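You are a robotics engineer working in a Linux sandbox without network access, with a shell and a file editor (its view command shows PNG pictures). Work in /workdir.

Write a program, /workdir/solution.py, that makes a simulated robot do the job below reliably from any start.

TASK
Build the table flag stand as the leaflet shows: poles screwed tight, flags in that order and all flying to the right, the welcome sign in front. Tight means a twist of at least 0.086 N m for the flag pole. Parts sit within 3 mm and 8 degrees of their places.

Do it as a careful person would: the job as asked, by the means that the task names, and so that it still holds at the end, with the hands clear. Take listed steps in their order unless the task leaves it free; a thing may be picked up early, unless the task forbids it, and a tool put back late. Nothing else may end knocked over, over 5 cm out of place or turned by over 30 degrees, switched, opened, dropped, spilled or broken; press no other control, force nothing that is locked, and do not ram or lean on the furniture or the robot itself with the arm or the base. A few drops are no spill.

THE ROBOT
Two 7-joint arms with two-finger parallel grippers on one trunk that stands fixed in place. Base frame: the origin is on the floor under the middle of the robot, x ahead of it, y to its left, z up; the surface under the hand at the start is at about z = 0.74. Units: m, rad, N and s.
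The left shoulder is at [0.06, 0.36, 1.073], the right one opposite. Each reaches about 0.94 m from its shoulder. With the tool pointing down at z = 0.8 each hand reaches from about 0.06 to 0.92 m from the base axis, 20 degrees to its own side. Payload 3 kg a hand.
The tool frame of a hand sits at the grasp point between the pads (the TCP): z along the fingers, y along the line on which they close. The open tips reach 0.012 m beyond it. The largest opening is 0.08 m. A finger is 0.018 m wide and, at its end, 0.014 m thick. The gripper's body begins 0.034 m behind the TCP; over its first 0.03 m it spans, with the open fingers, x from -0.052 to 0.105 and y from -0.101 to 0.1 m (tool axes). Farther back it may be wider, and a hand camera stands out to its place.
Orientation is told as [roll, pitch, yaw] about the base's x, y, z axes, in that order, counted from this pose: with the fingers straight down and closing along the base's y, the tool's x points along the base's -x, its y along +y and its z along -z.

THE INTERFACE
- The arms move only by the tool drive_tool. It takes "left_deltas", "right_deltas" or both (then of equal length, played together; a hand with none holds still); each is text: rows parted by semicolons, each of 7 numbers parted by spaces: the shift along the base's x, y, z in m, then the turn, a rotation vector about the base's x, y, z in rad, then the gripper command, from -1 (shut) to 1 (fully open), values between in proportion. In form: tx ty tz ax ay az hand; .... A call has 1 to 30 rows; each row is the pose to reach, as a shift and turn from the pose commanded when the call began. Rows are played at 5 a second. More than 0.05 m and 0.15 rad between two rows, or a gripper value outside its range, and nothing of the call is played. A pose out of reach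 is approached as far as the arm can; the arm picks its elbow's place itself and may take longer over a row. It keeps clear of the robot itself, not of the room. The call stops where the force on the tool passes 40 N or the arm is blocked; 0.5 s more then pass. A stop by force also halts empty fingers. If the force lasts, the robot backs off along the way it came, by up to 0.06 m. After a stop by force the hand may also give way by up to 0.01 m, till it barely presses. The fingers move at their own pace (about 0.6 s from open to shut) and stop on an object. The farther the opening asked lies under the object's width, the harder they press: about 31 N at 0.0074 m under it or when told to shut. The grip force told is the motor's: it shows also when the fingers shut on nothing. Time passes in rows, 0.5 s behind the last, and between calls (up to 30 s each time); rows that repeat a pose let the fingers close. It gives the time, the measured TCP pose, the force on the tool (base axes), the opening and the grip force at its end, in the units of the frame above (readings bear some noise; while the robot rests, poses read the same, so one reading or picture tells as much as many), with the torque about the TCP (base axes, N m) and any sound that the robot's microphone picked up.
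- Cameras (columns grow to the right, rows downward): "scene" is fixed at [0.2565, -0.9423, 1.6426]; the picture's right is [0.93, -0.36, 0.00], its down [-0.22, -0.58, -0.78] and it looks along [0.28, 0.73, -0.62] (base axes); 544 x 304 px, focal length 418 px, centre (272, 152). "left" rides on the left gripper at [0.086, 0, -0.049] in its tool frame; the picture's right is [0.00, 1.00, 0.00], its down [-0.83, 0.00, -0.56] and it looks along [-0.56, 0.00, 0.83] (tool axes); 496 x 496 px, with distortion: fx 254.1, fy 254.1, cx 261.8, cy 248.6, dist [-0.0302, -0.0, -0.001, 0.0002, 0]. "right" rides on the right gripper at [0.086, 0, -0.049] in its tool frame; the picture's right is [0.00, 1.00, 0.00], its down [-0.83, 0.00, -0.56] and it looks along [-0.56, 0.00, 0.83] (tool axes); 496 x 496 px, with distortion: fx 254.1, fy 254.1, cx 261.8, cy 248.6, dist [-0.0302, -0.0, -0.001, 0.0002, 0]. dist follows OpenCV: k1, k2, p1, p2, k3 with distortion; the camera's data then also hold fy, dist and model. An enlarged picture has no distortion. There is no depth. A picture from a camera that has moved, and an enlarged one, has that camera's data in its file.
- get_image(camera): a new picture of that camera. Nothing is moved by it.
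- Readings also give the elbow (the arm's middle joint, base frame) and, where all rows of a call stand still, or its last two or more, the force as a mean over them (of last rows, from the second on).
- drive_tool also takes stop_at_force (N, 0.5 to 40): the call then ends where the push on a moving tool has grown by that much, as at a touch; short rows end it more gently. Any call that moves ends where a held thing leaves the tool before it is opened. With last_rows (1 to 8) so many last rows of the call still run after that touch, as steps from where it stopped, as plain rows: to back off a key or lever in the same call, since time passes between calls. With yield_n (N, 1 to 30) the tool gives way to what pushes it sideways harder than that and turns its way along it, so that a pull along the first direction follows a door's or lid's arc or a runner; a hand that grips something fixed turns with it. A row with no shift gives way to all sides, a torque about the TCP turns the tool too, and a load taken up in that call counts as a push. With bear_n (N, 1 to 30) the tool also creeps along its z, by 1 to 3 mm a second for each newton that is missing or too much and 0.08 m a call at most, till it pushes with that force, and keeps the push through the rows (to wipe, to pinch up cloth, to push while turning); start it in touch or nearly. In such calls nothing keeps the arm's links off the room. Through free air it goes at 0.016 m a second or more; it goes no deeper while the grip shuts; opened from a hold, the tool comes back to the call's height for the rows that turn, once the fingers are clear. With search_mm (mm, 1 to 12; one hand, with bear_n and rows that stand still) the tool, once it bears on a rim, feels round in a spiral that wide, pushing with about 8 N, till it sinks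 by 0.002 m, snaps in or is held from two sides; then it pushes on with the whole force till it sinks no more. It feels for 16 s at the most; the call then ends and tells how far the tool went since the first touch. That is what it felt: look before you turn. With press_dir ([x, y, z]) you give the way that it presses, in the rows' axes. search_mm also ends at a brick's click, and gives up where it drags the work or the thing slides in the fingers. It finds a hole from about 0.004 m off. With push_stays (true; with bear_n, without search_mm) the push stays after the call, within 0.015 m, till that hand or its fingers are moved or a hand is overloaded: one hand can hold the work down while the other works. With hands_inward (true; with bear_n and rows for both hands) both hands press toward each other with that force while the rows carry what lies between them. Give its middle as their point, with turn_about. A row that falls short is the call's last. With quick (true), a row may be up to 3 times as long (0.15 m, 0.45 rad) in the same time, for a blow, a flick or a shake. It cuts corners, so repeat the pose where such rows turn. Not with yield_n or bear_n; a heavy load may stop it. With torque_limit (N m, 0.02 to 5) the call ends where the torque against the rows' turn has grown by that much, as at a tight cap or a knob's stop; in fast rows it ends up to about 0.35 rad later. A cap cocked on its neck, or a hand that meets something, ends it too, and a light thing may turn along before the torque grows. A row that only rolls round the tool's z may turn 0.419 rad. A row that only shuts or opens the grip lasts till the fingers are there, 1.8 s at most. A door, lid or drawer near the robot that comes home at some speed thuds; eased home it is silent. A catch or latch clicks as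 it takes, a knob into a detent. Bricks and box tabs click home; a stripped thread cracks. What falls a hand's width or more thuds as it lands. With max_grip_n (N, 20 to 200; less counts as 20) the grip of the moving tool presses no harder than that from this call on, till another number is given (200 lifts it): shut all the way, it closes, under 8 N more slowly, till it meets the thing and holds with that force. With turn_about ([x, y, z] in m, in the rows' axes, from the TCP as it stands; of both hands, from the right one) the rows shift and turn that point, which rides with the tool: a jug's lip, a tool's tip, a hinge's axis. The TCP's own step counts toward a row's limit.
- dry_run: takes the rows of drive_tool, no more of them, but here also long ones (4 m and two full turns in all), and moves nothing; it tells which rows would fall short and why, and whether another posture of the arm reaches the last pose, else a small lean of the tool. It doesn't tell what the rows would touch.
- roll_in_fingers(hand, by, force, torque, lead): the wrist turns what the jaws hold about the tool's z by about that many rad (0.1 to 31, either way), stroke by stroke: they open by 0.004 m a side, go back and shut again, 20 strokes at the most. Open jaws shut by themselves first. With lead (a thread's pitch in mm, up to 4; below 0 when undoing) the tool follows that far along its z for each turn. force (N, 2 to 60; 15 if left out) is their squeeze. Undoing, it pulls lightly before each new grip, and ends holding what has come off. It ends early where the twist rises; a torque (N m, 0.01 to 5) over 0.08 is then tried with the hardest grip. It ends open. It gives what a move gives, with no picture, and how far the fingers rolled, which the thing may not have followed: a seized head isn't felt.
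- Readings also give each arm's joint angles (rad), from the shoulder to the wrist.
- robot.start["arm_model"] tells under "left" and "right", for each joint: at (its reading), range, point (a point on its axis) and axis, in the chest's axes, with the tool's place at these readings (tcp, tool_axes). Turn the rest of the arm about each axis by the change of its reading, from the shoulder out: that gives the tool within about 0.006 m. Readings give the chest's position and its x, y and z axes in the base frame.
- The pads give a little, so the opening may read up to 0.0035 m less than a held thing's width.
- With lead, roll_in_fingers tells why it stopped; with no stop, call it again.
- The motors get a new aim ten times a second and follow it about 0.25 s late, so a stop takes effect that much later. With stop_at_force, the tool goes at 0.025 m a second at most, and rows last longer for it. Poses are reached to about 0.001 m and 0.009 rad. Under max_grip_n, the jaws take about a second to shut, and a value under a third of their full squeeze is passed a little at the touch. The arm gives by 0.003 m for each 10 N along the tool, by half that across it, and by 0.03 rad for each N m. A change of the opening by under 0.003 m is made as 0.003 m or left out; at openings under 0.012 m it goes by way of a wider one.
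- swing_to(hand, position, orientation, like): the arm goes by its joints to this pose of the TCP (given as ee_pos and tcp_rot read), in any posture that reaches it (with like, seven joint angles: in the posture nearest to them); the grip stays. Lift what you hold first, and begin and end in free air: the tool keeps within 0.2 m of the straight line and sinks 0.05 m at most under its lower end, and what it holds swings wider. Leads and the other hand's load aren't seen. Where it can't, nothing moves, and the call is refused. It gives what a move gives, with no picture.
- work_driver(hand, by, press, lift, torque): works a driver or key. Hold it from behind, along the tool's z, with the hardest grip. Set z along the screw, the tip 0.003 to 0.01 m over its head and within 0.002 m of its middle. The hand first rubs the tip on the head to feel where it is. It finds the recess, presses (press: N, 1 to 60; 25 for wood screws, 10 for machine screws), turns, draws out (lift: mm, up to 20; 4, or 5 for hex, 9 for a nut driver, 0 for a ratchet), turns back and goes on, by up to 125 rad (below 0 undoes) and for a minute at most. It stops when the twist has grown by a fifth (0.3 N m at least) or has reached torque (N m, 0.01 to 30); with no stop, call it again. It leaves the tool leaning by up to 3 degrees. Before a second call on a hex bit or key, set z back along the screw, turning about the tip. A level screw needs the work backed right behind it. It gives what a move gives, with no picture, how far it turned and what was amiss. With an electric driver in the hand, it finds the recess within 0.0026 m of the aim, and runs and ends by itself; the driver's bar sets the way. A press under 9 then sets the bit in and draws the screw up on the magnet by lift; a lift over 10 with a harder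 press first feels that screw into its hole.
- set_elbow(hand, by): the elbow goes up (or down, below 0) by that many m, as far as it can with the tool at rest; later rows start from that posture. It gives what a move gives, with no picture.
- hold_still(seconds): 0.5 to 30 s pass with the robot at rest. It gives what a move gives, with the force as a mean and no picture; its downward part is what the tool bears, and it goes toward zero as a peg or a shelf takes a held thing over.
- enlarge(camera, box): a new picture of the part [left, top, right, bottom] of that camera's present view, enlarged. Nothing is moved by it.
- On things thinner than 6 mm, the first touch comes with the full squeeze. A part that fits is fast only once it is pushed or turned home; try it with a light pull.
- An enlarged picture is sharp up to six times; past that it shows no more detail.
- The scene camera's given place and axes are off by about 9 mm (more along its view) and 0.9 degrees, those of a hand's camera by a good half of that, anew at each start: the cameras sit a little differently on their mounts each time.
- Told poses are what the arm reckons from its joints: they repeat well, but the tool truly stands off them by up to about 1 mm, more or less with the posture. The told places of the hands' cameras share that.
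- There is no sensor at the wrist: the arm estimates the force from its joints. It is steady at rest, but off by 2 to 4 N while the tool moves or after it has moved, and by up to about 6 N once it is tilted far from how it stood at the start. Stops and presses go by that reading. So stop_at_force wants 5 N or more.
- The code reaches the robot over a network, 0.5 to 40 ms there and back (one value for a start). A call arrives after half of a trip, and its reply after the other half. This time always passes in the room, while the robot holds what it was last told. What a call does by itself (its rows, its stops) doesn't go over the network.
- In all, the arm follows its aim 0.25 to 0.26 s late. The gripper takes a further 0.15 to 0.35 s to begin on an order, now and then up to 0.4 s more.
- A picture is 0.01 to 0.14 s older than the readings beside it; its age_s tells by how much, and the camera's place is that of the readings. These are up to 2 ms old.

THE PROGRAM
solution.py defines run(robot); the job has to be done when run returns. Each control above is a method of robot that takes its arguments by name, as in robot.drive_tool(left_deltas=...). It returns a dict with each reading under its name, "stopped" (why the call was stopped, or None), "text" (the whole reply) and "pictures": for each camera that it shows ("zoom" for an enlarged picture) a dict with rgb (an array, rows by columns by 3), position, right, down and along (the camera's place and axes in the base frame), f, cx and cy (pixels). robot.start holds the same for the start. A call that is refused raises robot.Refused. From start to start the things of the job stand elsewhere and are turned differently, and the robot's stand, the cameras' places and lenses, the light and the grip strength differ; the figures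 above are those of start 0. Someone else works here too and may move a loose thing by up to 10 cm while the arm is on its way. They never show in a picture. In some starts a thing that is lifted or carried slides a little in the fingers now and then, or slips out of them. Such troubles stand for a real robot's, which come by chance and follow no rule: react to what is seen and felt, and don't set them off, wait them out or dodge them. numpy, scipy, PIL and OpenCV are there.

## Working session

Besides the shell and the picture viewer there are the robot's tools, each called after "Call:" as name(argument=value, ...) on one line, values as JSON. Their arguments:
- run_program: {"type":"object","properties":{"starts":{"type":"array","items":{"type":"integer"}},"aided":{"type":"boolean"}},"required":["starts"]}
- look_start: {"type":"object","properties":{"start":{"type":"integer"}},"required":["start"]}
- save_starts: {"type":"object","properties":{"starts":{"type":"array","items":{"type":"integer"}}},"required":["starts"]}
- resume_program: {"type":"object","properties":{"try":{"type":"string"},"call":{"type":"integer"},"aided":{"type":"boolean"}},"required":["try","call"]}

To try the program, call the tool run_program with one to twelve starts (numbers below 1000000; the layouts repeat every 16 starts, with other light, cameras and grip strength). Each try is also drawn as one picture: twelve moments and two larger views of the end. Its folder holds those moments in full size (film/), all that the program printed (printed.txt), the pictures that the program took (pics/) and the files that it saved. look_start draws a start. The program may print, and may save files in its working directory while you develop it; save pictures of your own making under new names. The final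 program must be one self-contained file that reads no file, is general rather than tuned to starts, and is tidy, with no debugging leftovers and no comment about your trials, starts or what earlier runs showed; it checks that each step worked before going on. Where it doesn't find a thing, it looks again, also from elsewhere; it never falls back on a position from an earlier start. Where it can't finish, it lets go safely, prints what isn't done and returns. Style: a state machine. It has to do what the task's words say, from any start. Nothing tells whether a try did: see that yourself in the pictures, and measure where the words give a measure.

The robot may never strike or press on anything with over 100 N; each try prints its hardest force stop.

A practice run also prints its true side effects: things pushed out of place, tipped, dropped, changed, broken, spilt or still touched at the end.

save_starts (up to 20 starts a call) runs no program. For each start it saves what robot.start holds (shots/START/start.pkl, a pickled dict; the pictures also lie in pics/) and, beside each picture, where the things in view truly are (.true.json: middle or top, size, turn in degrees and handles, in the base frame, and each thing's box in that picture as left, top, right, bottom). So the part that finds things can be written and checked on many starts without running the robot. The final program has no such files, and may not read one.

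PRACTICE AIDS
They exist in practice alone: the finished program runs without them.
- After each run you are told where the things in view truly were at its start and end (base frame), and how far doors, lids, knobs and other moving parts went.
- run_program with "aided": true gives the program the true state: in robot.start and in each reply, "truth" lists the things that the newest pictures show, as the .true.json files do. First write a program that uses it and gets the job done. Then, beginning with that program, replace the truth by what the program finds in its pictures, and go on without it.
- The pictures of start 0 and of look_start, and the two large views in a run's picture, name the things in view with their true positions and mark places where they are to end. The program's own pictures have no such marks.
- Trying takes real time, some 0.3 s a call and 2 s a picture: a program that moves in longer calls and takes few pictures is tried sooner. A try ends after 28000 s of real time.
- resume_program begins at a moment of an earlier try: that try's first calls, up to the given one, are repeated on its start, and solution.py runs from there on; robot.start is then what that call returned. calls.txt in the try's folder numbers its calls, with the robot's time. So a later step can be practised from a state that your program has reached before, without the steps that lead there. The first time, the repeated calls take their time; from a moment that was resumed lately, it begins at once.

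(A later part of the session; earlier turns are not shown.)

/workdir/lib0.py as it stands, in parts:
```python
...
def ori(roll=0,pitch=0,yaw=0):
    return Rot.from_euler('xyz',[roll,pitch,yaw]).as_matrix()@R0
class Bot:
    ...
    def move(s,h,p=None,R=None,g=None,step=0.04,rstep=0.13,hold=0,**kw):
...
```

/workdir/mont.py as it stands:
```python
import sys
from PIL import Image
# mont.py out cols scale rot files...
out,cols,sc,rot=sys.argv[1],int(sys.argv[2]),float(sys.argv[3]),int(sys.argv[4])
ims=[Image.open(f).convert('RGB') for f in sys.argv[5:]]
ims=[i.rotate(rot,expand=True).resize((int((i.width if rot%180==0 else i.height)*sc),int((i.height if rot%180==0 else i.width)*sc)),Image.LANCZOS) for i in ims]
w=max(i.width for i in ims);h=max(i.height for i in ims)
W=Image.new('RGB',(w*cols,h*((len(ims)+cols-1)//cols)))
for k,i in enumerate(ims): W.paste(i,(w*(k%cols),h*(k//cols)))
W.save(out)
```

View /workdir/v/a.png

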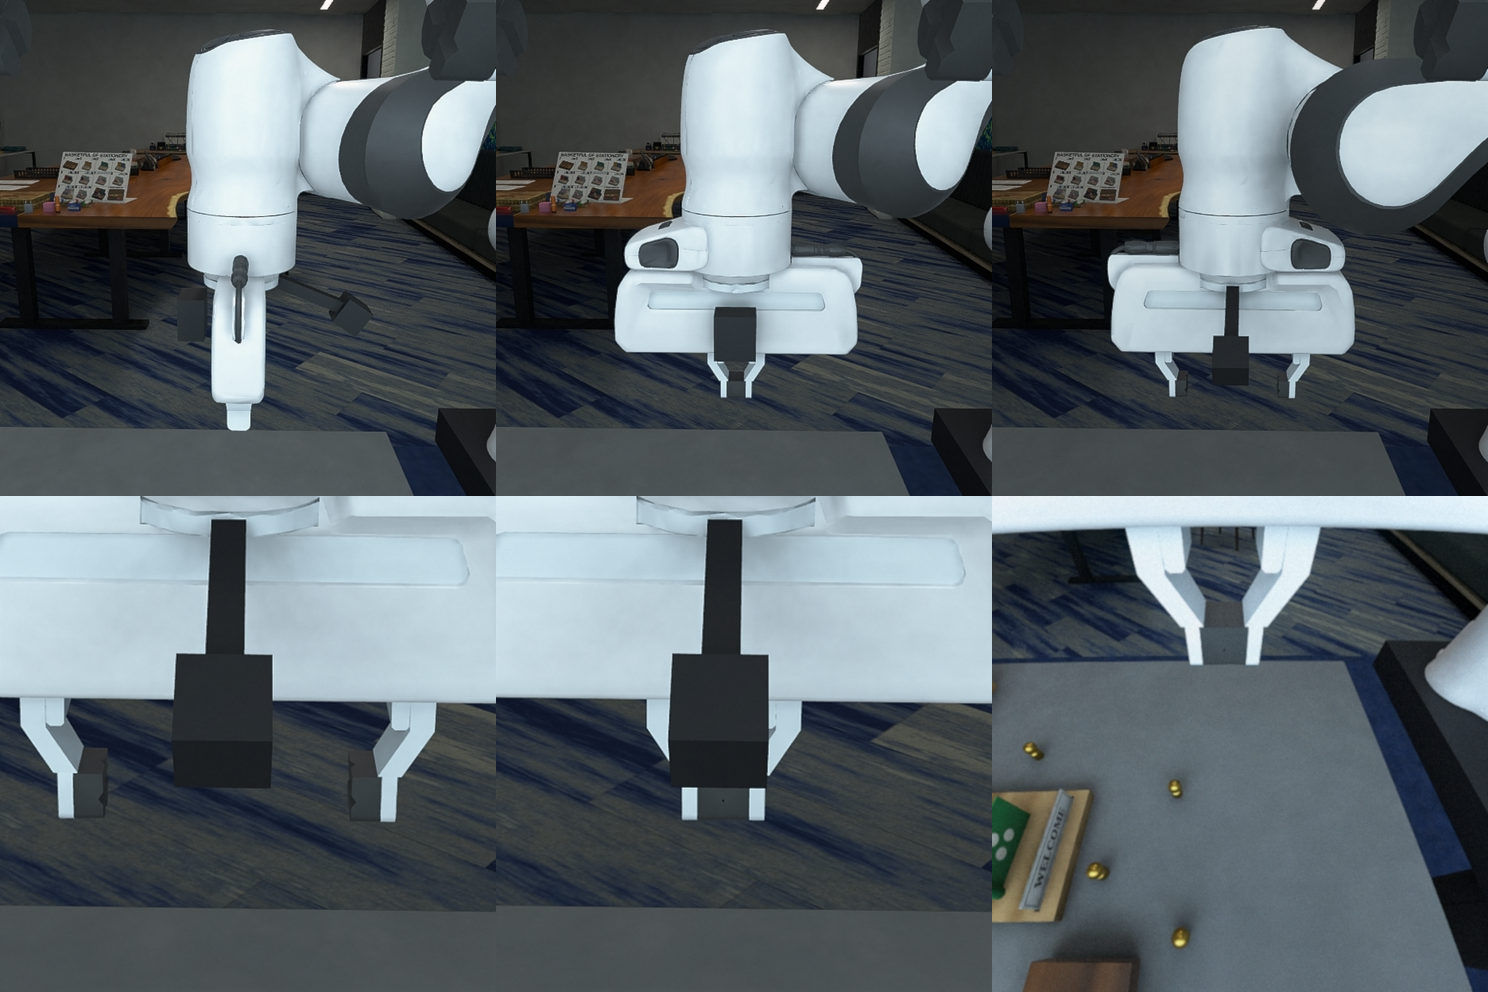

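```bash
cd /workdir; cat > t1.py <<'E'
import pickle,numpy as np
from lib0 import *
np.set_printoptions(precision=4,suppress=True,linewidth=200)
for s in range(16):
    d=pickle.load(open(f'shots/{s}/start.pkl','rb'))
    for h in ('left','right'):
        p=d['pictures'][h]; R=ori(*d[h+'_tcp_rot'])
        m=d['arm_model'][h]
        print(s,h,R.T@(p['position']-d[h+'_ee_pos']),R.T@p['along'],R.T@p['right'],p['f'],p['fy'],p['cx'],p['cy'],p['dist'][:4],p['rgb'].shape,m['point'][0])
st,log=pickle.load(open('runs/005_start7/log.pkl','rb'))
for o in log: print(list(o.keys())[:8])
E
python3 t1.py
```

```text
0 left [ 0.0866 -0.0004 -0.0491] [-0.5615  0.0019  0.8275] [ 0.0003  1.     -0.0022] 254.1 254.1 261.8 248.6 [-0.0302 -0.     -0.001   0.0002] (496, 496, 3) [0.06, 0.36, 0.0]
0 right [ 0.0865  0.     -0.0488] [-0.5608  0.001   0.8279] [-0.0003  1.     -0.0015] 254.1 254.1 261.8 248.6 [-0.0302 -0.     -0.001   0.0002] (496, 496, 3) [0.06, -0.36, 0.0]
1 left [ 0.086   0.0003 -0.0493] [-0.5621  0.0007  0.827 ] [0.0016 1.     0.0002] 254.1 254.1 261.8 248.6 [-0.0302 -0.     -0.001   0.0002] (496, 496, 3) [0.06, 0.36, 0.0]
1 right [ 0.084   0.0005 -0.0468] [-0.5617  0.0005  0.8273] [0.0014 1.     0.0003] 254.1 254.1 261.8 248.6 [-0.0302 -0.     -0.001   0.0002] (496, 496, 3) [0.06, -0.36, 0.0]
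2 left [ 0.0857 -0.     -0.0494] [-0.5621  0.0007  0.8271] [ 0.0004  1.     -0.0006] 254.1 254.1 261.8 248.6 [-0.0302 -0.     -0.001   0.0002] (496, 496, 3) [0.06, 0.36, 0.0]
2 right [ 0.0852  0.     -0.0491] [-0.5624 -0.0004  0.8269] [-0.0002  1.      0.0004] 254.1 254.1 261.8 248.6 [-0.0302 -0.     -0.001   0.0002] (496, 496, 3) [0.06, -0.36, 0.0]
3 left [ 0.0857 -0.0003 -0.0492] [-0.5622 -0.0026  0.827 ] [-0.002   1.      0.0017] 254.1 254.1 261.8 248.6 [-0.0302 -0.     -0.001   0.0002] (496, 496, 3) [0.06, 0.36, 0.0]
3 right [ 0.0862 -0.0005 -0.0487] [-0.5629 -0.0028  0.8265] [-0.0021  1.      0.002 ] 254.1 254.1 261.8 248.6 [-0.0302 -0.     -0.001   0.0002] (496, 496, 3) [0.06, -0.36, 0.0]
4 left [ 0.0859  0.0003 -0.0491] [-0.5631 -0.0023  0.8264] [-0.0017  1.      0.0017] 254.1 254.1 261.8 248.6 [-0.0302 -0.     -0.001   0.0002] (496, 496, 3) [0.06, 0.36, 0.0]
4 right [ 0.0856  0.0002 -0.0488] [-0.5631 -0.0002  0.8263] [0.0002 1.     0.0003] 254.1 254.1 261.8 248.6 [-0.0302 -0.     -0.001   0.0002] (496, 496, 3) [0.06, -0.36, 0.0]
5 left [ 0.0871  0.0001 -0.049 ] [-0.5629  0.0013  0.8265] [-0.0002  1.     -0.0019] 254.1 254.1 261.8 248.6 [-0.0302 -0.     -0.001   0.0002] (496, 496, 3) [0.06, 0.36, 0.0]
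5 right [ 0.0867 -0.     -0.0489] [-0.5622  0.0023  0.827 ] [ 0.0005  1.     -0.0023] 254.1 254.1 261.8 248.6 [-0.0302 -0.     -0.001   0.0002] (496, 496, 3) [0.06, -0.36, 0.0]
6 left [ 0.0863  0.0001 -0.0492] [-0.5608  0.002   0.8279] [ 0.0003  1.     -0.0022] 254.1 254.1 261.8 248.6 [-0.0302 -0.     -0.001   0.0002] (496, 496, 3) [0.06, 0.36, 0.0]
6 right [ 0.0864 -0.0001 -0.0489] [-0.5602  0.0019  0.8284] [ 0.0001  1.     -0.0022] 254.1 254.1 261.8 248.6 [-0.0302 -0.     -0.001   0.0002] (496, 496, 3) [0.06, -0.36, 0.0]
7 left [ 0.0857 -0.0003 -0.0493] [-0.5615 -0.0018  0.8274] [-0.0017  1.      0.0009] 254.1 254.1 261.8 248.6 [-0.0302 -0.     -0.001   0.0002] (496, 496, 3) [0.06, 0.36, 0.0]
7 right [ 0.0859 -0.0005 -0.0487] [-0.5622 -0.0017  0.827 ] [-0.0029  1.      0.0001] 254.1 254.1 261.8 248.6 [-0.0302 -0.     -0.001   0.0002] (496, 496, 3) [0.06, -0.36, 0.0]
8 left [ 0.0861  0.0004 -0.0492] [-0.5622  0.0006  0.827 ] [ 0.0007  1.     -0.0002] 254.1 254.1 261.8 248.6 [-0.0302 -0.     -0.001   0.0002] (496, 496, 3) [0.06, 0.36, 0.0]
8 right [ 0.086   0.0004 -0.0487] [-0.5624 -0.0001  0.8269] [-0.0004  1.     -0.0001] 254.1 254.1 261.8 248.6 [-0.0302 -0.     -0.001   0.0002] (496, 496, 3) [0.06, -0.36, 0.0]
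9 left [ 0.0856  0.0003 -0.0494] [-0.5615 -0.0007  0.8275] [-0.0012  1.      0.    ] 254.1 254.1 261.8 248.6 [-0.0302 -0.     -0.001   0.0002] (496, 496, 3) [0.06, 0.36, 0.0]
9 right [ 0.0853  0.     -0.0489] [-0.5621  0.0001  0.8271] [0.0001 1.     0.    ] 254.1 254.1 261.8 248.6 [-0.0302 -0.     -0.001   0.0002] (496, 496, 3) [0.06, -0.36, 0.0]
10 left [ 0.086   0.0003 -0.0492] [-0.5627 -0.0004  0.8268] [0.0006 1.     0.0008] 254.1 254.1 261.8 248.6 [-0.0302 -0.     -0.001   0.0002] (496, 496, 3) [0.06, 0.36, 0.0]
10 right [ 0.0855  0.0004 -0.0485] [-0.5632  0.0001  0.8264] [0.0012 1.     0.0007] 254.1 254.1 261.8 248.6 [-0.0302 -0.     -0.001   0.0002] (496, 496, 3) [0.06, -0.36, 0.0]
11 left [ 0.0862  0.0003 -0.0492] [-0.56    0.0013  0.8285] [ 0.0004  1.     -0.0013] 254.1 254.1 261.8 248.6 [-0.0302 -0.     -0.001   0.0002] (496, 496, 3) [0.06, 0.36, 0.0]
11 right [ 0.0863  0.0005 -0.0487] [-0.561   0.002   0.8278] [ 0.0013  1.     -0.0015] 254.1 254.1 261.8 248.6 [-0.0302 -0.     -0.001   0.0002] (496, 496, 3) [0.06, -0.36, 0.0]
12 left [ 0.0859 -0.0004 -0.0491] [-0.5636  0.0007  0.8261] [-0.0009  1.     -0.0015] 254.1 254.1 261.8 248.6 [-0.0302 -0.     -0.001   0.0002] (496, 496, 3) [0.06, 0.36, 0.0]
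12 right [ 0.0861 -0.0004 -0.0487] [-0.5628 -0.0003  0.8266] [-0.0009  1.     -0.0003] 254.1 254.1 261.8 248.6 [-0.0302 -0.     -0.001   0.0002] (496, 496, 3) [0.06, -0.36, 0.0]
13 left [ 0.0862 -0.0002 -0.0492] [-0.5622  0.0002  0.827 ] [0.0011 1.     0.0005] 254.1 254.1 261.8 248.6 [-0.0302 -0.     -0.001   0.0002] (496, 496, 3) [0.06, 0.36, 0.0]
13 right [ 0.0866 -0.0004 -0.0489] [-0.5618  0.      0.8273] [0.0011 1.     0.0008] 254.1 254.1 261.8 248.6 [-0.0302 -0.     -0.001   0.0002] (496, 496, 3) [0.06, -0.36, 0.0]
14 left [ 0.0861  0.     -0.0489] [-0.5634 -0.0004  0.8262] [0.0008 1.     0.001 ] 254.1 254.1 261.8 248.6 [-0.0302 -0.     -0.001   0.0002] (496, 496, 3) [0.06, 0.36, 0.0]
14 right [ 0.0862 -0.0001 -0.0487] [-0.5636 -0.0007  0.8261] [0.     1.     0.0008] 254.1 254.1 261.8 248.6 [-0.0302 -0.     -0.001   0.0002] (496, 496, 3) [0.06, -0.36, 0.0]
15 left [ 0.0862  0.     -0.0496] [-0.5616  0.0011  0.8274] [ 0.      1.     -0.0014] 254.1 254.1 261.8 248.6 [-0.0302 -0.     -0.001   0.0002] (496, 496, 3) [0.06, 0.36, 0.0]
15 right [ 0.0864  0.0002 -0.0487] [-0.5616  0.0012  0.8274] [-0.0003  1.     -0.0018] 254.1 254.1 261.8 248.6 [-0.0302 -0.     -0.001   0.0002] (496, 496, 3) [0.06, -0.36, 0.0]
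['stopped', 'text', '2.04 times; it has an f, cx and cy of its own', 'pictures']
['stopped', 'text', '2.04 times; it has an f, cx and cy of its own', 'pictures']
['stopped', 'text', '2.04 times; it has an f, cx and cy of its own', 'pictures']
['stopped', 'text', '5.48 times; it has an f, cx and cy of its own', 'pictures']
['stopped', 'text', '5.48 times; it has an f, cx and cy of its own', 'pictures']
['stopped', 'text', 'taken', 'pictures']
```

```bash
cd /workdir; cat lib0.py > solution.py; cat >> solution.py <<'E'
MP=np.array([0.086,0,-0.049]); MR=np.array([[0,1,0],[-0.827,0,-0.562],[-0.562,0,0.827]])
def both(b,tl,tr):
    rows={}
    n=1
    D={}
    for h,(p,R) in (('left',tl),('right',tr)):
        d=np.array(p)-b.p[h]; w=Rot.from_matrix(R@b.R[h].T).as_rotvec(); D[h]=np.r_[d,w]
        n=max(n,math.ceil(np.linalg.norm(d)/0.045),math.ceil(np.linalg.norm(w)/0.13)); b.p[h]=np.array(p,float); b.R[h]=R
    o=b.r.drive_tool(**{h+'_deltas':'; '.join(' '.join('%.5f'%v for v in list(D[h]*min(1,(i+1)/n))+[1]) for i in range(n+1)) for h in D})
    if o['stopped']: print(o['stopped'])
    b.last=o
def run(robot):
    b=Bot(robot); log=[]
    def shot(h,tag,pt=None,rad=None,box=None):
        if pt is not None:
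            c=MR@(b.R[h].T@(np.array(pt)-b.p[h])-MP); u=262+254*c[0]/c[2]; v=249+254*c[1]/c[2]; r=max(41,254*rad/c[2])
            u=min(max(u,r),496-r); v=min(max(v,r),496-r)
            box=[int(u-r),int(v-r),int(u+r),int(v+r)]
        try: pic=robot.enlarge(camera=h,box=box)['pictures']['zoom']
        except robot.Refused as e:
            print('refused',e); pic=robot.get_image(camera=h)['pictures'][h]
        log.append(dict(tag=tag,hand=h,pic=pic,read={k:v for k,v in b.last.items() if k not in('pictures','truth')}))
    T=robot.start['truth']
    if isinstance(T,dict): T=T.get('things',T)
    for x,yl,yr in ((0.42,0.45,-0.08),(0.42,0.18,-0.35),(0.66,0.18,-0.35),(0.66,0.45,-0.08)):
        both(b,([x,yl,1.12],ori()),([x,yr,1.12],ori()))
        for h in('left','right'): shot(h,'survey',box=[0,0,496,340])
    both(b,([0.35,0.42,1.15],ori()),([0.60,0.05,1.13],ori(0,-0.7,0)))
    shot('right','leaflet',box=[90,60,430,330])
    both(b,([0.35,0.42,1.15],ori()),([0.35,-0.42,1.15],ori()))
    poles=np.mean([t['centre'] for t in T if t['name']=='flag pole'],0)
    for h,home in(('left',[0.55,0.15]),('right',[0.55,-0.2])):
        c=[np.array(t['centre']) for t in T if t['name'] in('rosette','ball finial') and np.linalg.norm((np.array(t['centre'])-poles)[:2])>0.27]
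        c=min(c,key=lambda p:np.linalg.norm(p[:2]-home)); print(h,c)
        y0=math.atan2(c[1]-(0.36 if h=='left' else -0.36),c[0]-0.06)*0.5
        b.move(h,[c[0],c[1],1.1],ori(0,0,y0))
        for g,(z,yaws) in enumerate(((1.02,(0,-1.5,1.5)),(0.86,(1.5,0,-1.5)))):
            for y in yaws:
                b.move(h,[c[0],c[1],z],ori(0,0,y0+y),hold=1); shot(h,('cal',g,c),c,0.035)
        for g,(dy,roll) in enumerate(((0.05,0),(-0.05,0),(0,0.4),(0,-0.4))):
            R=ori(roll,0,y0); b.move(h,c+R@np.array([0,dy,-0.13]),R,hold=1); shot(h,('cal',g+2,c),c,0.035)
        b.move(h,[c[0],c[1],1.1],ori(0,0,y0))
        b.move(h,[0.35,0.42 if h=='left' else -0.42,1.15],ori())
    pickle.dump((robot.start,log),open('log.pkl','wb'))
E
```

```text
(no output)
```

Call:
run_program(starts=[0,4], aided=true)

```text
start 0: the program ran to its end; ended at 82 s after 61 calls; force stops 0; side effects: none; picture: runs/006_start0/film.png
truly, at the start (base frame, m): weighted flag base middle [0.588, 0.048, 0.764], turned -87.0 degrees; rosette middle [0.802, 0.139, 0.744], turned 99.0 degrees; table flag middle [0.893, -0.121, 0.784], turned -98.0 degrees; ball finial middle [0.62, -0.326, 0.755], turned 144.0 degrees; rosette middle [0.727, 0.231, 0.744], turned -109.0 degrees; table flag middle [0.853, -0.116, 0.784], turned -98.0 degrees; ball finial middle [0.691, 0.068, 0.755], turned 54.0 degrees; rosette middle [0.801, 0.243, 0.744], turned -117.0 degrees; table flag middle [0.814, -0.111, 0.784], turned -98.0 degrees; ball finial middle [0.795, 0.073, 0.755], turned -69.0 degrees; rosette middle [0.778, -0.284, 0.744], turned 23.0 degrees; table flag middle [0.774, -0.105, 0.784], turned -98.0 degrees; ball finial middle [0.704, -0.292, 0.755], turned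 58.0 degrees; welcome sign middle [0.729, -0.104, 0.764], turned -98.0 degrees; flag pole middle [0.651, 0.403, 0.839], turned 76.0 degrees; flag pole middle [0.719, 0.386, 0.839], turned 76.0 degrees
truly, at the end (base frame, m): weighted flag base middle [0.588, 0.048, 0.764], turned -87.0 degrees; rosette middle [0.802, 0.139, 0.744], turned 99.0 degrees; table flag middle [0.893, -0.121, 0.784], turned -98.0 degrees; ball finial middle [0.62, -0.326, 0.755], turned 144.0 degrees; rosette middle [0.727, 0.231, 0.744], turned -109.0 degrees; table flag middle [0.853, -0.116, 0.784], turned -98.0 degrees; ball finial middle [0.691, 0.068, 0.755], turned 54.0 degrees; rosette middle [0.801, 0.243, 0.744], turned -117.0 degrees; table flag middle [0.814, -0.111, 0.784], turned -98.0 degrees; ball finial middle [0.795, 0.073, 0.755], turned -69.0 degrees; rosette middle [0.778, -0.284, 0.744], turned 23.0 degrees; table flag middle [0.774, -0.105, 0.784], turned -98.0 degrees; ball finial middle [0.704, -0.292, 0.755], turned 58.0 degrees; welcome sign middle [0.729, -0.104, 0.764], turned -98.0 degrees; flag pole middle [0.651, 0.403, 0.839], turned 76.0 degrees; flag pole middle [0.719, 0.386, 0.839], turned 76.0 degrees
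left [0.691 0.068 0.755]
right [ 0.62  -0.326  0.755]

start 4: the program ran to its end; ended at 77 s after 61 calls; force stops 0; side effects: none; picture: runs/006_start4/film.png
truly, at the start (base frame, m): weighted flag base middle [0.508, 0.063, 0.764], turned -94.0 degrees; rosette middle [0.769, 0.058, 0.744], turned 90.0 degrees; table flag middle [0.82, -0.078, 0.784], turned -94.0 degrees; ball finial middle [0.637, -0.221, 0.755], turned -29.0 degrees; rosette middle [0.64, 0.57, 0.744], turned -47.0 degrees; table flag middle [0.78, -0.075, 0.784], turned -94.0 degrees; ball finial middle [0.581, -0.193, 0.755], turned 134.0 degrees; rosette middle [0.534, 0.409, 0.744], turned 35.0 degrees; table flag middle [0.74, -0.073, 0.784], turned -94.0 degrees; ball finial middle [0.731, -0.234, 0.755], turned 157.0 degrees; rosette middle [0.386, 0.277, 0.744], turned 59.0 degrees; table flag middle [0.7, -0.07, 0.784], turned -94.0 degrees; ball finial middle [0.451, -0.266, 0.755], turned 25.0 degrees; welcome sign middle [0.655, -0.073, 0.764], turned -94.0 degrees; flag pole middle [0.66, 0.457, 0.839], turned 98.0 degrees; flag pole middle [0.729, 0.466, 0.839], turned 98.0 degrees
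truly, at the end (base frame, m): weighted flag base middle [0.508, 0.063, 0.764], turned -94.0 degrees; rosette middle [0.769, 0.058, 0.744], turned 90.0 degrees; table flag middle [0.82, -0.078, 0.784], turned -94.0 degrees; ball finial middle [0.637, -0.221, 0.755], turned -29.0 degrees; rosette middle [0.64, 0.57, 0.744], turned -47.0 degrees; table flag middle [0.78, -0.075, 0.784], turned -94.0 degrees; ball finial middle [0.581, -0.193, 0.755], turned 134.0 degrees; rosette middle [0.534, 0.409, 0.744], turned 35.0 degrees; table flag middle [0.74, -0.073, 0.784], turned -94.0 degrees; ball finial middle [0.731, -0.234, 0.755], turned 157.0 degrees; rosette middle [0.386, 0.277, 0.744], turned 59.0 degrees; table flag middle [0.7, -0.07, 0.784], turned -94.0 degrees; ball finial middle [0.451, -0.266, 0.755], turned 25.0 degrees; welcome sign middle [0.655, -0.073, 0.764], turned -94.0 degrees; flag pole middle [0.66, 0.457, 0.839], turned 98.0 degrees; flag pole middle [0.729, 0.466, 0.839], turned 98.0 degrees
left [0.386 0.277 0.744]
right [ 0.581 -0.193  0.755]
```

```bash
cd /workdir; ls runs/006_start4/pics/*zoom.png | wc -l; python3 mont.py v/a.png 3 1 180 $(ls runs/006_start4/pics/*zoom.png | head -9 ); python3 mont.py v/b.png 10 0.33 180 $(ls runs/006_start4/pics/*zoom.png | tail -n +10 )
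cat > t1.py <<'E'
import pickle,numpy as np
from lib0 import *
np.set_printoptions(precision=2,suppress=True,linewidth=200)
MP=np.array([0.086,0,-0.049]); MR=np.array([[0,1,0],[-0.827,0,-0.562],[-0.562,0,0.827]])
st,log=pickle.load(open('runs/006_start0/log.pkl','rb'))
for e in log:
    h=e['hand'];p=e['pic'];d=e['read']; R=ori(*d[h+'_tcp_rot']); C=np.array([p['right'],p['down'],p['along']])
    if h=='left': print(h,1000*(C@(d[h+'_ee_pos']-p['position'])),1000*Rot.from_matrix(MR.T@C@R).as_rotvec(),p['rgb'].shape,p['f'],p['age_s'])
E
python3 t1.py
```

```text
29
left [ 0.3  43.44 89.32] [ 2.32 -0.72 -1.03] (496, 496, 3) 237.8 0.041
left [ 0.28 43.65 89.2 ] [ 2.26 -0.94  0.12] (496, 496, 3) 237.8 0.018
left [ 0.18 43.99 89.29] [ 2.   -1.27  0.29] (496, 496, 3) 237.8 0.035
left [ 0.25 43.77 89.19] [ 1.28 -0.72 -0.22] (496, 496, 3) 237.8 0.028
left [ 0.35 43.89 89.31] [ 0.71 -2.44 -1.16] (496, 496, 3) 1520.7 0.048
left [ 0.47 43.27 89.  ] [-2.06 -0.72 -0.25] (496, 496, 3) 1520.7 0.025
left [-0.41 43.54 89.18] [ 1.12  0.58 -0.57] (496, 496, 3) 1520.7 0.039
left [ 0.04 43.29 89.74] [3.3  0.49 0.22] (496, 496, 3) 1243.5 0.04
left [ 0.17 43.44 88.99] [ 1.79 -2.4  -0.46] (496, 496, 3) 1243.5 0.018
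left [ 0.14 43.33 88.92] [-2.69 -0.46 -0.13] (496, 496, 3) 1243.5 0.028
left [ 0.28 43.76 89.33] [ 1.68 -1.31  0.29] (496, 496, 3) 1373.6 0.039
left [ 0.35 43.55 89.22] [ 0.86 -3.03 -1.44] (496, 496, 3) 1373.6 0.032
left [ 0.07 43.71 89.34] [ 1.43 -1.26 -2.08] (496, 496, 3) 1379.0 0.047
left [ 0.12 43.88 89.02] [ 0.32 -1.7   0.88] (496, 496, 3) 1379.0 0.018
```

View /workdir/v/a.png

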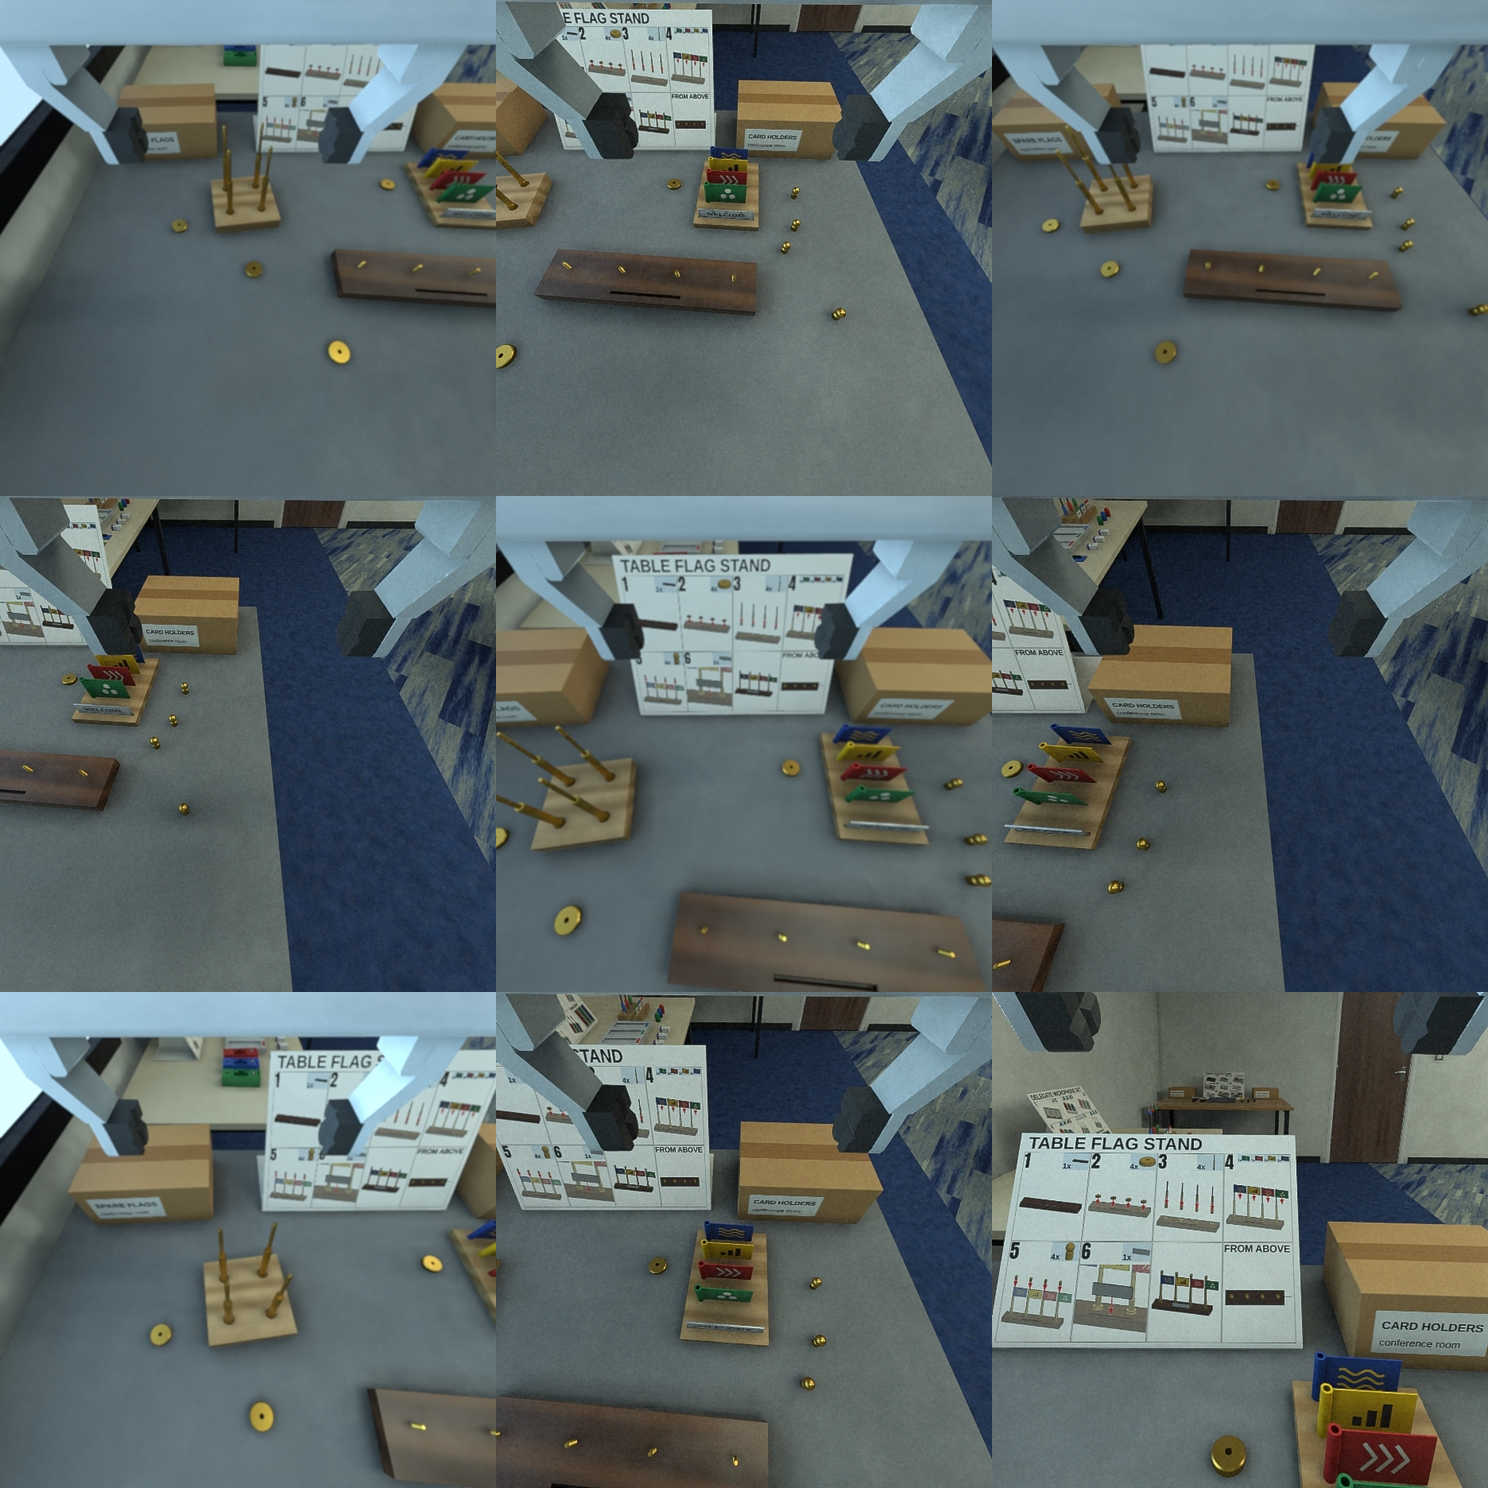

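View /workdir/v/b.png

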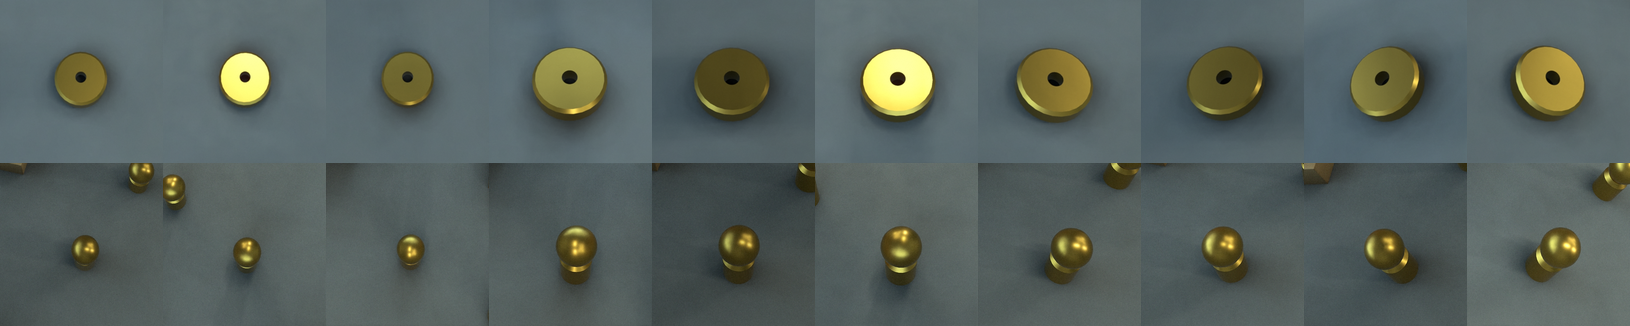

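```bash
cd /workdir; mkdir -p src; cat > src/a_head.py <<'E'
"""Builds the table flag stand that the leaflet shows.

The program is a state machine (see Job at the end).  Everything is found with the
two hand cameras: a survey gives rough places, and every grasp and every fit is
measured again from close by, by laying a model's outline onto the pictures.
Lengths are in metres unless a name or a comment says mm.
"""
import itertools
import math

import cv2
import numpy as np
from scipy.optimize import least_squares
from scipy.spatial.transform import Rotation

MM = 0.001
UP = np.array([0.0, 0.0, 1.0])
HANDS = ("left", "right")


# ------------------------------------------------------------------ geometry

def turn(vector):
    """The rotation matrix of a rotation vector."""
    return cv2.Rodrigues(np.asarray(vector, float))[0]


def turn_of(matrix):
    """The rotation vector of a rotation matrix."""
    return Rotation.from_matrix(matrix).as_rotvec()


def yawed(yaw):
    return turn([0.0, 0.0, yaw])


def tool_frame(yaw=0.0, pitch=0.0, roll=0.0):
    """The tool's axes as columns; with no pitch and roll the fingers point down."""
    return Rotation.from_euler("xyz", [roll, pitch, yaw]).as_matrix() @ np.diag([-1.0, 1.0, -1.0])


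def wrap(angle):
    return (angle + math.pi) % (2 * math.pi) - math.pi


def unit(vector):
    return vector / np.linalg.norm(vector)


def flat_distance(a, b):
    return float(np.hypot(a[0] - b[0], a[1] - b[1]))


def at_height(point, z):
    return np.array([point[0], point[1], z], float)


class Pose:
    """A place and a set of axes."""

    def __init__(self, p, R=None):
        self.p = np.array(p, float)
        self.R = np.eye(3) if R is None else np.array(R, float)

    def __call__(self, points):
        return np.asarray(points, float) @ self.R.T + self.p

    def __matmul__(self, other):
        return Pose(self(other.p), self.R @ other.R)

    def inverse(self):
        return Pose(-self.R.T @ self.p, self.R.T)

    def shifted(self, shift):
        return Pose(self.p + shift, self.R)

    def raised(self, height):
        return self.shifted(height * UP)

    def nudged(self, x):
        """Shifted by x[:3] and turned by x[3:], both along its own axes."""
        return self @ Pose(x[:3], turn(x[3:]))

    @property
    def yaw(self):
        return math.atan2(-self.R[0, 1], self.R[1, 1])

    @property
    def lean(self):
        return math.acos(min(1.0, abs(self.R[2, 2])))

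E
cat > vis0.py <<'E'
exec(open('/workdir/src/a_head.py').read())
import pickle
np.set_printoptions(precision=2,suppress=True,linewidth=200)
def lathe(*rings, sides=40):
    a = np.linspace(0, 2 * math.pi, sides, endpoint=False)
    return MM * np.concatenate([np.c_[r * np.cos(a), r * np.sin(a), np.full(sides, z)] for r, z in rings])
def ball(r,z): return lathe(*[(r*math.cos(a),z+r*math.sin(a)) for a in np.linspace(-1.5,1.5,21)])
def block(x,y,z): return MM*np.array(list(itertools.product(x,y,z)),float)
class View:
    def __init__(s,pic,fix=None):
        s.rgb=pic['rgb'].astype(np.float32); s.told=Pose(pic['position'],Rotation.from_matrix(np.array([pic['right'],pic['down'],pic['along']]).T).as_matrix())
        s.f=pic['f']; s.c=np.array([pic['cx'],pic['cy']])-0.5; s.pose=s.told if fix is None else s.told.nudged(fix)
        b=cv2.GaussianBlur(s.rgb,(0,0),1.0); s.F=np.log((b[...,1]+8)/(b[...,2]+8))
    def project(s,P,pose=None):
        pose=pose or s.pose
        q=(P-pose.p)@pose.R
        return s.f*q[...,:2]/q[...,2:]+s.c
def outline(view,pieces,pose,step=3):
    hulls=[];mask=np.zeros(view.rgb.shape[:2],np.uint8)
    for k,pc in enumerate(pieces):
        uv=view.project(pose(pc)); i=cv2.convexHull(uv.astype(np.float32),returnPoints=False)[:,0]; hulls.append((i,uv[i]))
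        cv2.fillConvexPoly(mask,np.round(uv[i]*16).astype(np.int32),1,shift=4)
    out=[]
    for k,(i,uv) in enumerate(hulls):
        e=np.roll(uv,-1,0)-uv; l=np.linalg.norm(e,axis=1)+1e-9; c=np.r_[0,np.cumsum(l)]
        s=np.arange(0.5*step,c[-1],step); j=np.searchsorted(c,s)-1; t=(s-c[j])/l[j]
        n=np.c_[e[j,1],-e[j,0]]/l[j,None]
        p=uv[j]+t[:,None]*e[j]
        o=np.round(p+2*n).astype(int); H,W=mask.shape
        ok=(o[:,0]>4)&(o[:,0]<W-5)&(o[:,1]>4)&(o[:,1]<H-5); ok[ok]=mask[o[ok,1],o[ok,0]]==0
        out.append(np.c_[np.full(len(s),k),i[j],np.roll(i,-1)[j],t,n][ok])
    return np.concatenate(out)
def pts(pieces,o):
    off=np.r_[0,np.cumsum([len(p) for p in pieces])]; A=np.concatenate(pieces); k=off[o[:,0].astype(int)]
    return A[k+o[:,1].astype(int)]*(1-o[:,3:4])+A[k+o[:,2].astype(int)]*o[:,3:4]
def coarse(view,uv,n,r=200):
    F=cv2.GaussianBlur(view.F,(0,0),1.5); gx=cv2.Sobel(F,-1,1,0)/8; gy=cv2.Sobel(F,-1,0,1)/8; m=np.hypot(gx,gy)+0.02
    G=cv2.copyMakeBorder(np.dstack([gx/m,gy/m]),r,r,r,r,cv2.BORDER_CONSTANT)
    p=np.round(uv).astype(int); lo=p.min(0); hi=p.max(0)+1
    T=np.zeros((hi[1]-lo[1],hi[0]-lo[0],2),np.float32); np.add.at(T,(p[:,1]-lo[1],p[:,0]-lo[0]),-n/len(n))
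    S=cv2.matchTemplate(G[lo[1]:hi[1]+2*r,lo[0]:hi[0]+2*r],T,cv2.TM_CCORR)
    _,mx,_,l=cv2.minMaxLoc(S); return np.array(l,float)-r,mx
def edges(view,uv,n,r):
    d=np.arange(-r-1,r+1.01,0.5); q=(uv[:,None]+n[:,None]*d[:,None]).astype(np.float32)
    F=cv2.remap(view.F,q[...,0],q[...,1],cv2.INTER_CUBIC,borderMode=cv2.BORDER_REPLICATE)
    g=F[:,:-4]-F[:,4:]; d=d[2:-2]; k=np.clip(g.argmax(1),1,len(d)-2); i=np.arange(len(k))
    a,b,c=g[i,k-1],g[i,k],g[i,k+1]; sub=np.clip(0.5*(a-c)/np.minimum(a-2*b+c,-1e-6),-1,1)
    return uv+n*(d[k]+0.5*sub)[:,None],b
def draw(view,uv,name=None,sc=1):
    im=cv2.resize(view.rgb.astype(np.uint8),None,fx=sc,fy=sc,interpolation=cv2.INTER_CUBIC)[...,::-1].copy()
    for p in uv: cv2.circle(im,tuple(np.round((p+0.5)*sc-0.5).astype(int)),1 if sc>1 else 0,(255,0,255),-1)
    im=im[::-1,::-1]
    if name: cv2.imwrite(name,im)
    return im
E
cat > t2.py <<'E'
from vis0 import *
import sys
def ros(d): return [lathe((d[0],0),(d[0],d[1]-d[2]),(d[0]-d[2],d[1]))]
def fin(d): return [lathe((d[0],0),(d[0],d[1]),(d[0]-d[2],d[1]+d[2])),ball(d[3],d[4])]
for run in sys.argv[1:]:
  st,log=pickle.load(open(run+'/log.pkl','rb'))
  for h in HANDS:
    E=[e for e in log if e['hand']==h and e['tag'][0]=='cal']
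    c=E[0]['tag'][2].copy(); isr=c[2]<0.75; c[2]=0.74
    mk,d0=(ros,[17,9,1.5]) if isr else (fin,[6.5,14,2,8,23])
    V=[View(e['pic']) for e in E]
    M=[]
    for v in V:
        pc=mk(d0); o=outline(v,pc,Pose(c)); uv=v.project(pts(pc,o)+c); t,s=coarse(v,uv,o[:,4:])
        m,w=edges(v,uv+t,o[:,4:],8); M.append((o,m))
    x=np.r_[np.zeros(9),d0]
    def res(x,split=False):
        pc=mk(x[9:]); r=[]
        for v,(o,m) in zip(V,M):
            uv=v.project(pts(pc,o)+c+x[6:9]*MM,v.told.nudged(x[:6]*MM)); r.append(((uv-m)*o[:,4:]).sum(1))
        return r if split else np.concatenate(r+[x[:9]/10,(x[9:]-d0)/2])
    for it in range(3):
        x=least_squares(res,x,loss='cauchy').x; M=[]; pc=mk(x[9:])
        for v in V:
            v.pose=v.told.nudged(x[:6]*MM); P=Pose(c+x[6:9]*MM); o=outline(v,pc,P); m,w=edges(v,v.project(P(pts(pc,o))),o[:,4:],6); M.append((o,m))
    print(run,h,'fix',x[:6],'pos',x[6:9],'dims',x[9:])
    print('  ',*[np.round(np.linalg.lstsq(o[:,4:],r,rcond=None)[0]*np.linalg.norm(v.pose.p-c)/v.f*1000,2) for v,(o,m),r in zip(V,M,res(x,True))])
E
python3 t2.py runs/006_start0 runs/006_start4
```

```text
runs/006_start0 left fix [ -5.49  -1.4    0.34 -11.16  -1.87   5.92] pos [-0.5   1.11  0.94] dims [ 6.81 15.04  2.    8.2  22.73]
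   [-0.19  0.38] [ 0.2  -0.13] [-0.63 -0.44] [ 0.   -0.05] [ 0.02 -0.01] [-0.18  0.2 ] [ 0.01 -0.  ] [0.02 0.04] [-0.02 -0.04] [ 0.01 -0.06]
runs/006_start0 right fix [-2.5   1.58 -7.11 -7.98  0.89 -3.3 ] pos [-1.1  -0.23 -0.16] dims [ 6.78 15.77  2.    8.18 22.75]
   [-0.16  0.02] [0.31 0.01] [-0.07 -0.37] [ 0.05 -0.01] [-0.02 -0.09] [-0.08 -0.18] [-0.03  0.08] [-0.    0.09] [-0.02 -0.1 ] [-0.04  0.22]
runs/006_start4 left fix [  0.06   2.14 -10.99   0.03   2.35  -0.71] pos [0.09 0.58 0.55] dims [16.84  9.01  1.49]
   [ 0.04 -0.38] [-0.17 -0.69] [ 0.1  -0.03] [ 0.1  -0.18] [-0.03 -0.03] [-0.09 -0.15] [-0.    0.03] [-0.02  0.06] [-0.02  0.07] [ 0.01 -0.07]
runs/006_start4 right fix [ 2.56  4.73  2.75 -0.71 -1.09 -9.66] pos [0.93 0.28 0.64] dims [ 6.83 15.28  2.    8.24 22.8 ]
   [0.22 0.18] [ 0.04 -0.11] [-0.15  0.04] [ 0.03 -0.  ] [0.04 0.16] [0.02 0.04] [ 0.04 -0.13] [-0.   -0.11] [-0.12 -0.09] [-0.33  0.23]
```

```bash
cd /workdir; cat > t3.py <<'E'
from vis0 import *
import sys
a=math.atan2(0.562,0.827)
MOUNT=Pose([0.086,0,-0.049],np.array([[0,1,0],[-math.cos(a),0,-math.sin(a)],[-math.sin(a),0,math.cos(a)]]).T)
def fk(m,q):
    T=Pose([0,0,1.073])
    for p,ax,d in zip(m['point'],m['axis'],np.array(q)-m['at']):
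        R=turn(unit(np.array(ax))*d); T=T@Pose(p-R@p,R)
    return T@Pose(m['tcp'],Rotation.from_matrix(np.array(m['tool_axes']).T).as_matrix())
for run in sys.argv[1:]:
  st,log=pickle.load(open(run+'/log.pkl','rb'))
  for h in HANDS:
    for e in log:
        if e['hand']!=h: continue
        d=e['read']; r=d[h+'_tcp_rot']; T=Pose(d[h+'_ee_pos'],tool_frame(r[2],r[1],r[0])); C=View(e['pic']).told@MOUNT.inverse(); K=fk(st['arm_model'][h],d[h+'_joint angles'])
        print(h[0],T.p,np.round(T.yaw,1),'cam-tcp',(C.p-T.p)*1000,turn_of(C.R@T.R.T)*1000,'fk-tcp',(K.p-T.p)*1000,turn_of(K.R@T.R.T)*1000)
E
python3 t3.py runs/006_start0
```

```text
l [0.42 0.45 1.12] 0.0 cam-tcp [-0.13 -0.3   0.47] [ 2.31  0.72 -1.03] fk-tcp [-0.21  0.01 -0.41] [-0.52 -0.56 -0.41]
l [0.42 0.18 1.12] -0.0 cam-tcp [-0.24 -0.28  0.25] [2.26 0.94 0.11] fk-tcp [ 0.27  0.25 -0.  ] [-0.33 -1.18  1.35]
l [0.66 0.18 1.12] -0.0 cam-tcp [-0.56 -0.18  0.12] [2.   1.27 0.28] fk-tcp [-0.19  0.08 -0.18] [-0.65  0.59  1.24]
l [0.66 0.45 1.12] -0.0 cam-tcp [-0.33 -0.26  0.17] [ 1.27  0.72 -0.22] fk-tcp [ 0.07 -0.22 -0.52] [-0.89 -0.46 -0.19]
l [0.69 0.07 1.02] -0.2 cam-tcp [-0.57 -0.24  0.19] [ 1.22  2.23 -1.16] fk-tcp [-0.29 -0.56 -0.71] [-0.64  0.82 -1.18]
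l [0.69 0.07 1.02] -1.7 cam-tcp [-0.49 -0.11  0.29] [ 1.02  1.93 -0.24] fk-tcp [-0.17  0.89 -0.69] [0.21 1.67 1.04]
l [0.69 0.07 1.02] 1.3 cam-tcp [-0.43 -0.02  0.29] [ 0.87  0.91 -0.56] fk-tcp [0.06 0.17 0.05] [-2.27 -0.61  1.12]
l [0.69 0.07 0.86] 1.3 cam-tcp [-0.04 -0.25  0.89] [1.41 3.02 0.23] fk-tcp [ 0.83 -0.3   0.95] [-2.79 -0.63  1.  ]
l [0.69 0.07 0.86] -0.2 cam-tcp [ 0.01 -0.18  0.19] [ 2.26  1.97 -0.46] fk-tcp [0.71 0.93 0.34] [ 0.07 -0.32  1.59]
l [0.69 0.07 0.86] -1.7 cam-tcp [-0.17 -0.15  0.19] [ 0.85  2.59 -0.12] fk-tcp [-0.08 -0.86  0.12] [-0.8   0.38 -1.59]
l [0.7  0.12 0.89] -0.2 cam-tcp [-0.45 -0.18  0.29] [1.93 0.91 0.3 ] fk-tcp [0.2  0.17 0.58] [ 0.27 -1.65  0.35]
l [0.68 0.02 0.88] -0.2 cam-tcp [-0.24 -0.3   0.31] [ 1.49  2.77 -1.43] fk-tcp [-0.09  0.43 -0.24] [-0.32  2.15 -0.4 ]
l [0.68 0.02 0.87] -0.2 cam-tcp [-0.4  -0.1   0.28] [ 1.82  1.61 -1.43] fk-tcp [ 0.09  0.32 -0.29] [-0.78  0.51 -0.37]
l [0.7  0.12 0.87] -0.2 cam-tcp [-0.35 -0.05  0.01] [0.72 1.8  0.14] fk-tcp [0.11 0.12 0.02] [-0.4  -1.03 -0.09]
r [ 0.42 -0.08  1.12] -0.0 cam-tcp [-0.69 -0.36 -0.36] [ 1.47  1.86 -0.37] fk-tcp [ 0.13 -0.84 -0.34] [-0.2   1.88 -2.26]
r [ 0.42 -0.35  1.12] -0.0 cam-tcp [-0.6  -0.26 -0.58] [0.81 2.14 0.9 ] fk-tcp [-0.07  0.33 -0.27] [-1.35  1.27  1.32]
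r [ 0.66 -0.35  1.12] -0.0 cam-tcp [-0.71 -0.17 -0.1 ] [ 1.78  2.28 -0.66] fk-tcp [-0.01  0.96  0.57] [0.35 0.75 0.96]
r [ 0.66 -0.08  1.12] -0.0 cam-tcp [-0.77 -0.39 -0.33] [ 1.3   1.5  -0.64] fk-tcp [ 0.11 -0.96 -0.53] [-1.76  0.84 -2.02]
r [0.6  0.05 1.13] -0.0 cam-tcp [-0.78 -0.45 -0.35] [ 1.33  1.74 -1.28] fk-tcp [ 0.12 -0.29  0.45] [ 0.92  0.41 -1.37]
r [ 0.62 -0.33  1.02] 0.0 cam-tcp [-0.39 -0.06 -0.43] [ 2.75  1.32 -1.21] fk-tcp [ 0.   -0.05 -0.47] [ 1.24  0.37 -1.  ]
r [ 0.62 -0.33  1.02] -1.5 cam-tcp [-0.59 -0.21 -0.36] [2.5  2.4  0.76] fk-tcp [ 0.16 -0.   -0.28] [0.86 0.36 1.33]
r [ 0.62 -0.33  1.02] 1.5 cam-tcp [-0.38 -0.13 -0.27] [ 2.73  2.   -0.78] fk-tcp [0.34 0.22 0.13] [ 0.14 -0.83 -0.22]
r [ 0.62 -0.33  0.86] 1.5 cam-tcp [-0.56 -0.14 -0.18] [2.64 1.61 0.01] fk-tcp [ 0.33 -0.14 -0.22] [-0.1  -0.18  0.83]
r [ 0.62 -0.33  0.86] 0.0 cam-tcp [-0.69 -0.06 -0.19] [ 2.21  0.79 -0.7 ] fk-tcp [ 0.27 -0.42  0.4 ] [ 0.   -0.32 -0.01]
r [ 0.62 -0.33  0.86] -1.5 cam-tcp [-0.72 -0.42 -0.4 ] [0.93 2.11 0.21] fk-tcp [-0.1   0.19  0.09] [0.47 0.63 0.38]
r [ 0.62 -0.28  0.89] 0.0 cam-tcp [-0.83 -0.19 -0.55] [ 0.83  1.73 -0.78] fk-tcp [ 0.04 -0.58 -0.13] [-2.03  0.11  0.16]
r [ 0.62 -0.38  0.88] 0.0 cam-tcp [-0.69 -0.1  -0.49] [ 1.65  1.09 -1.55] fk-tcp [0.34 0.31 0.15] [ 0.21 -1.45 -1.85]
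r [ 0.62 -0.38  0.88] 0.0 cam-tcp [-0.68 -0.16 -0.35] [ 1.29  0.44 -1.33] fk-tcp [ 0.36 -0.34  0.31] [-0.92 -2.44 -1.35]
r [ 0.62 -0.27  0.87] 0.0 cam-tcp [-0.94 -0.3  -0.6 ] [1.49 1.97 0.33] fk-tcp [-0.15 -0.06  0.11] [ 0.45  0.77 -0.07]
```

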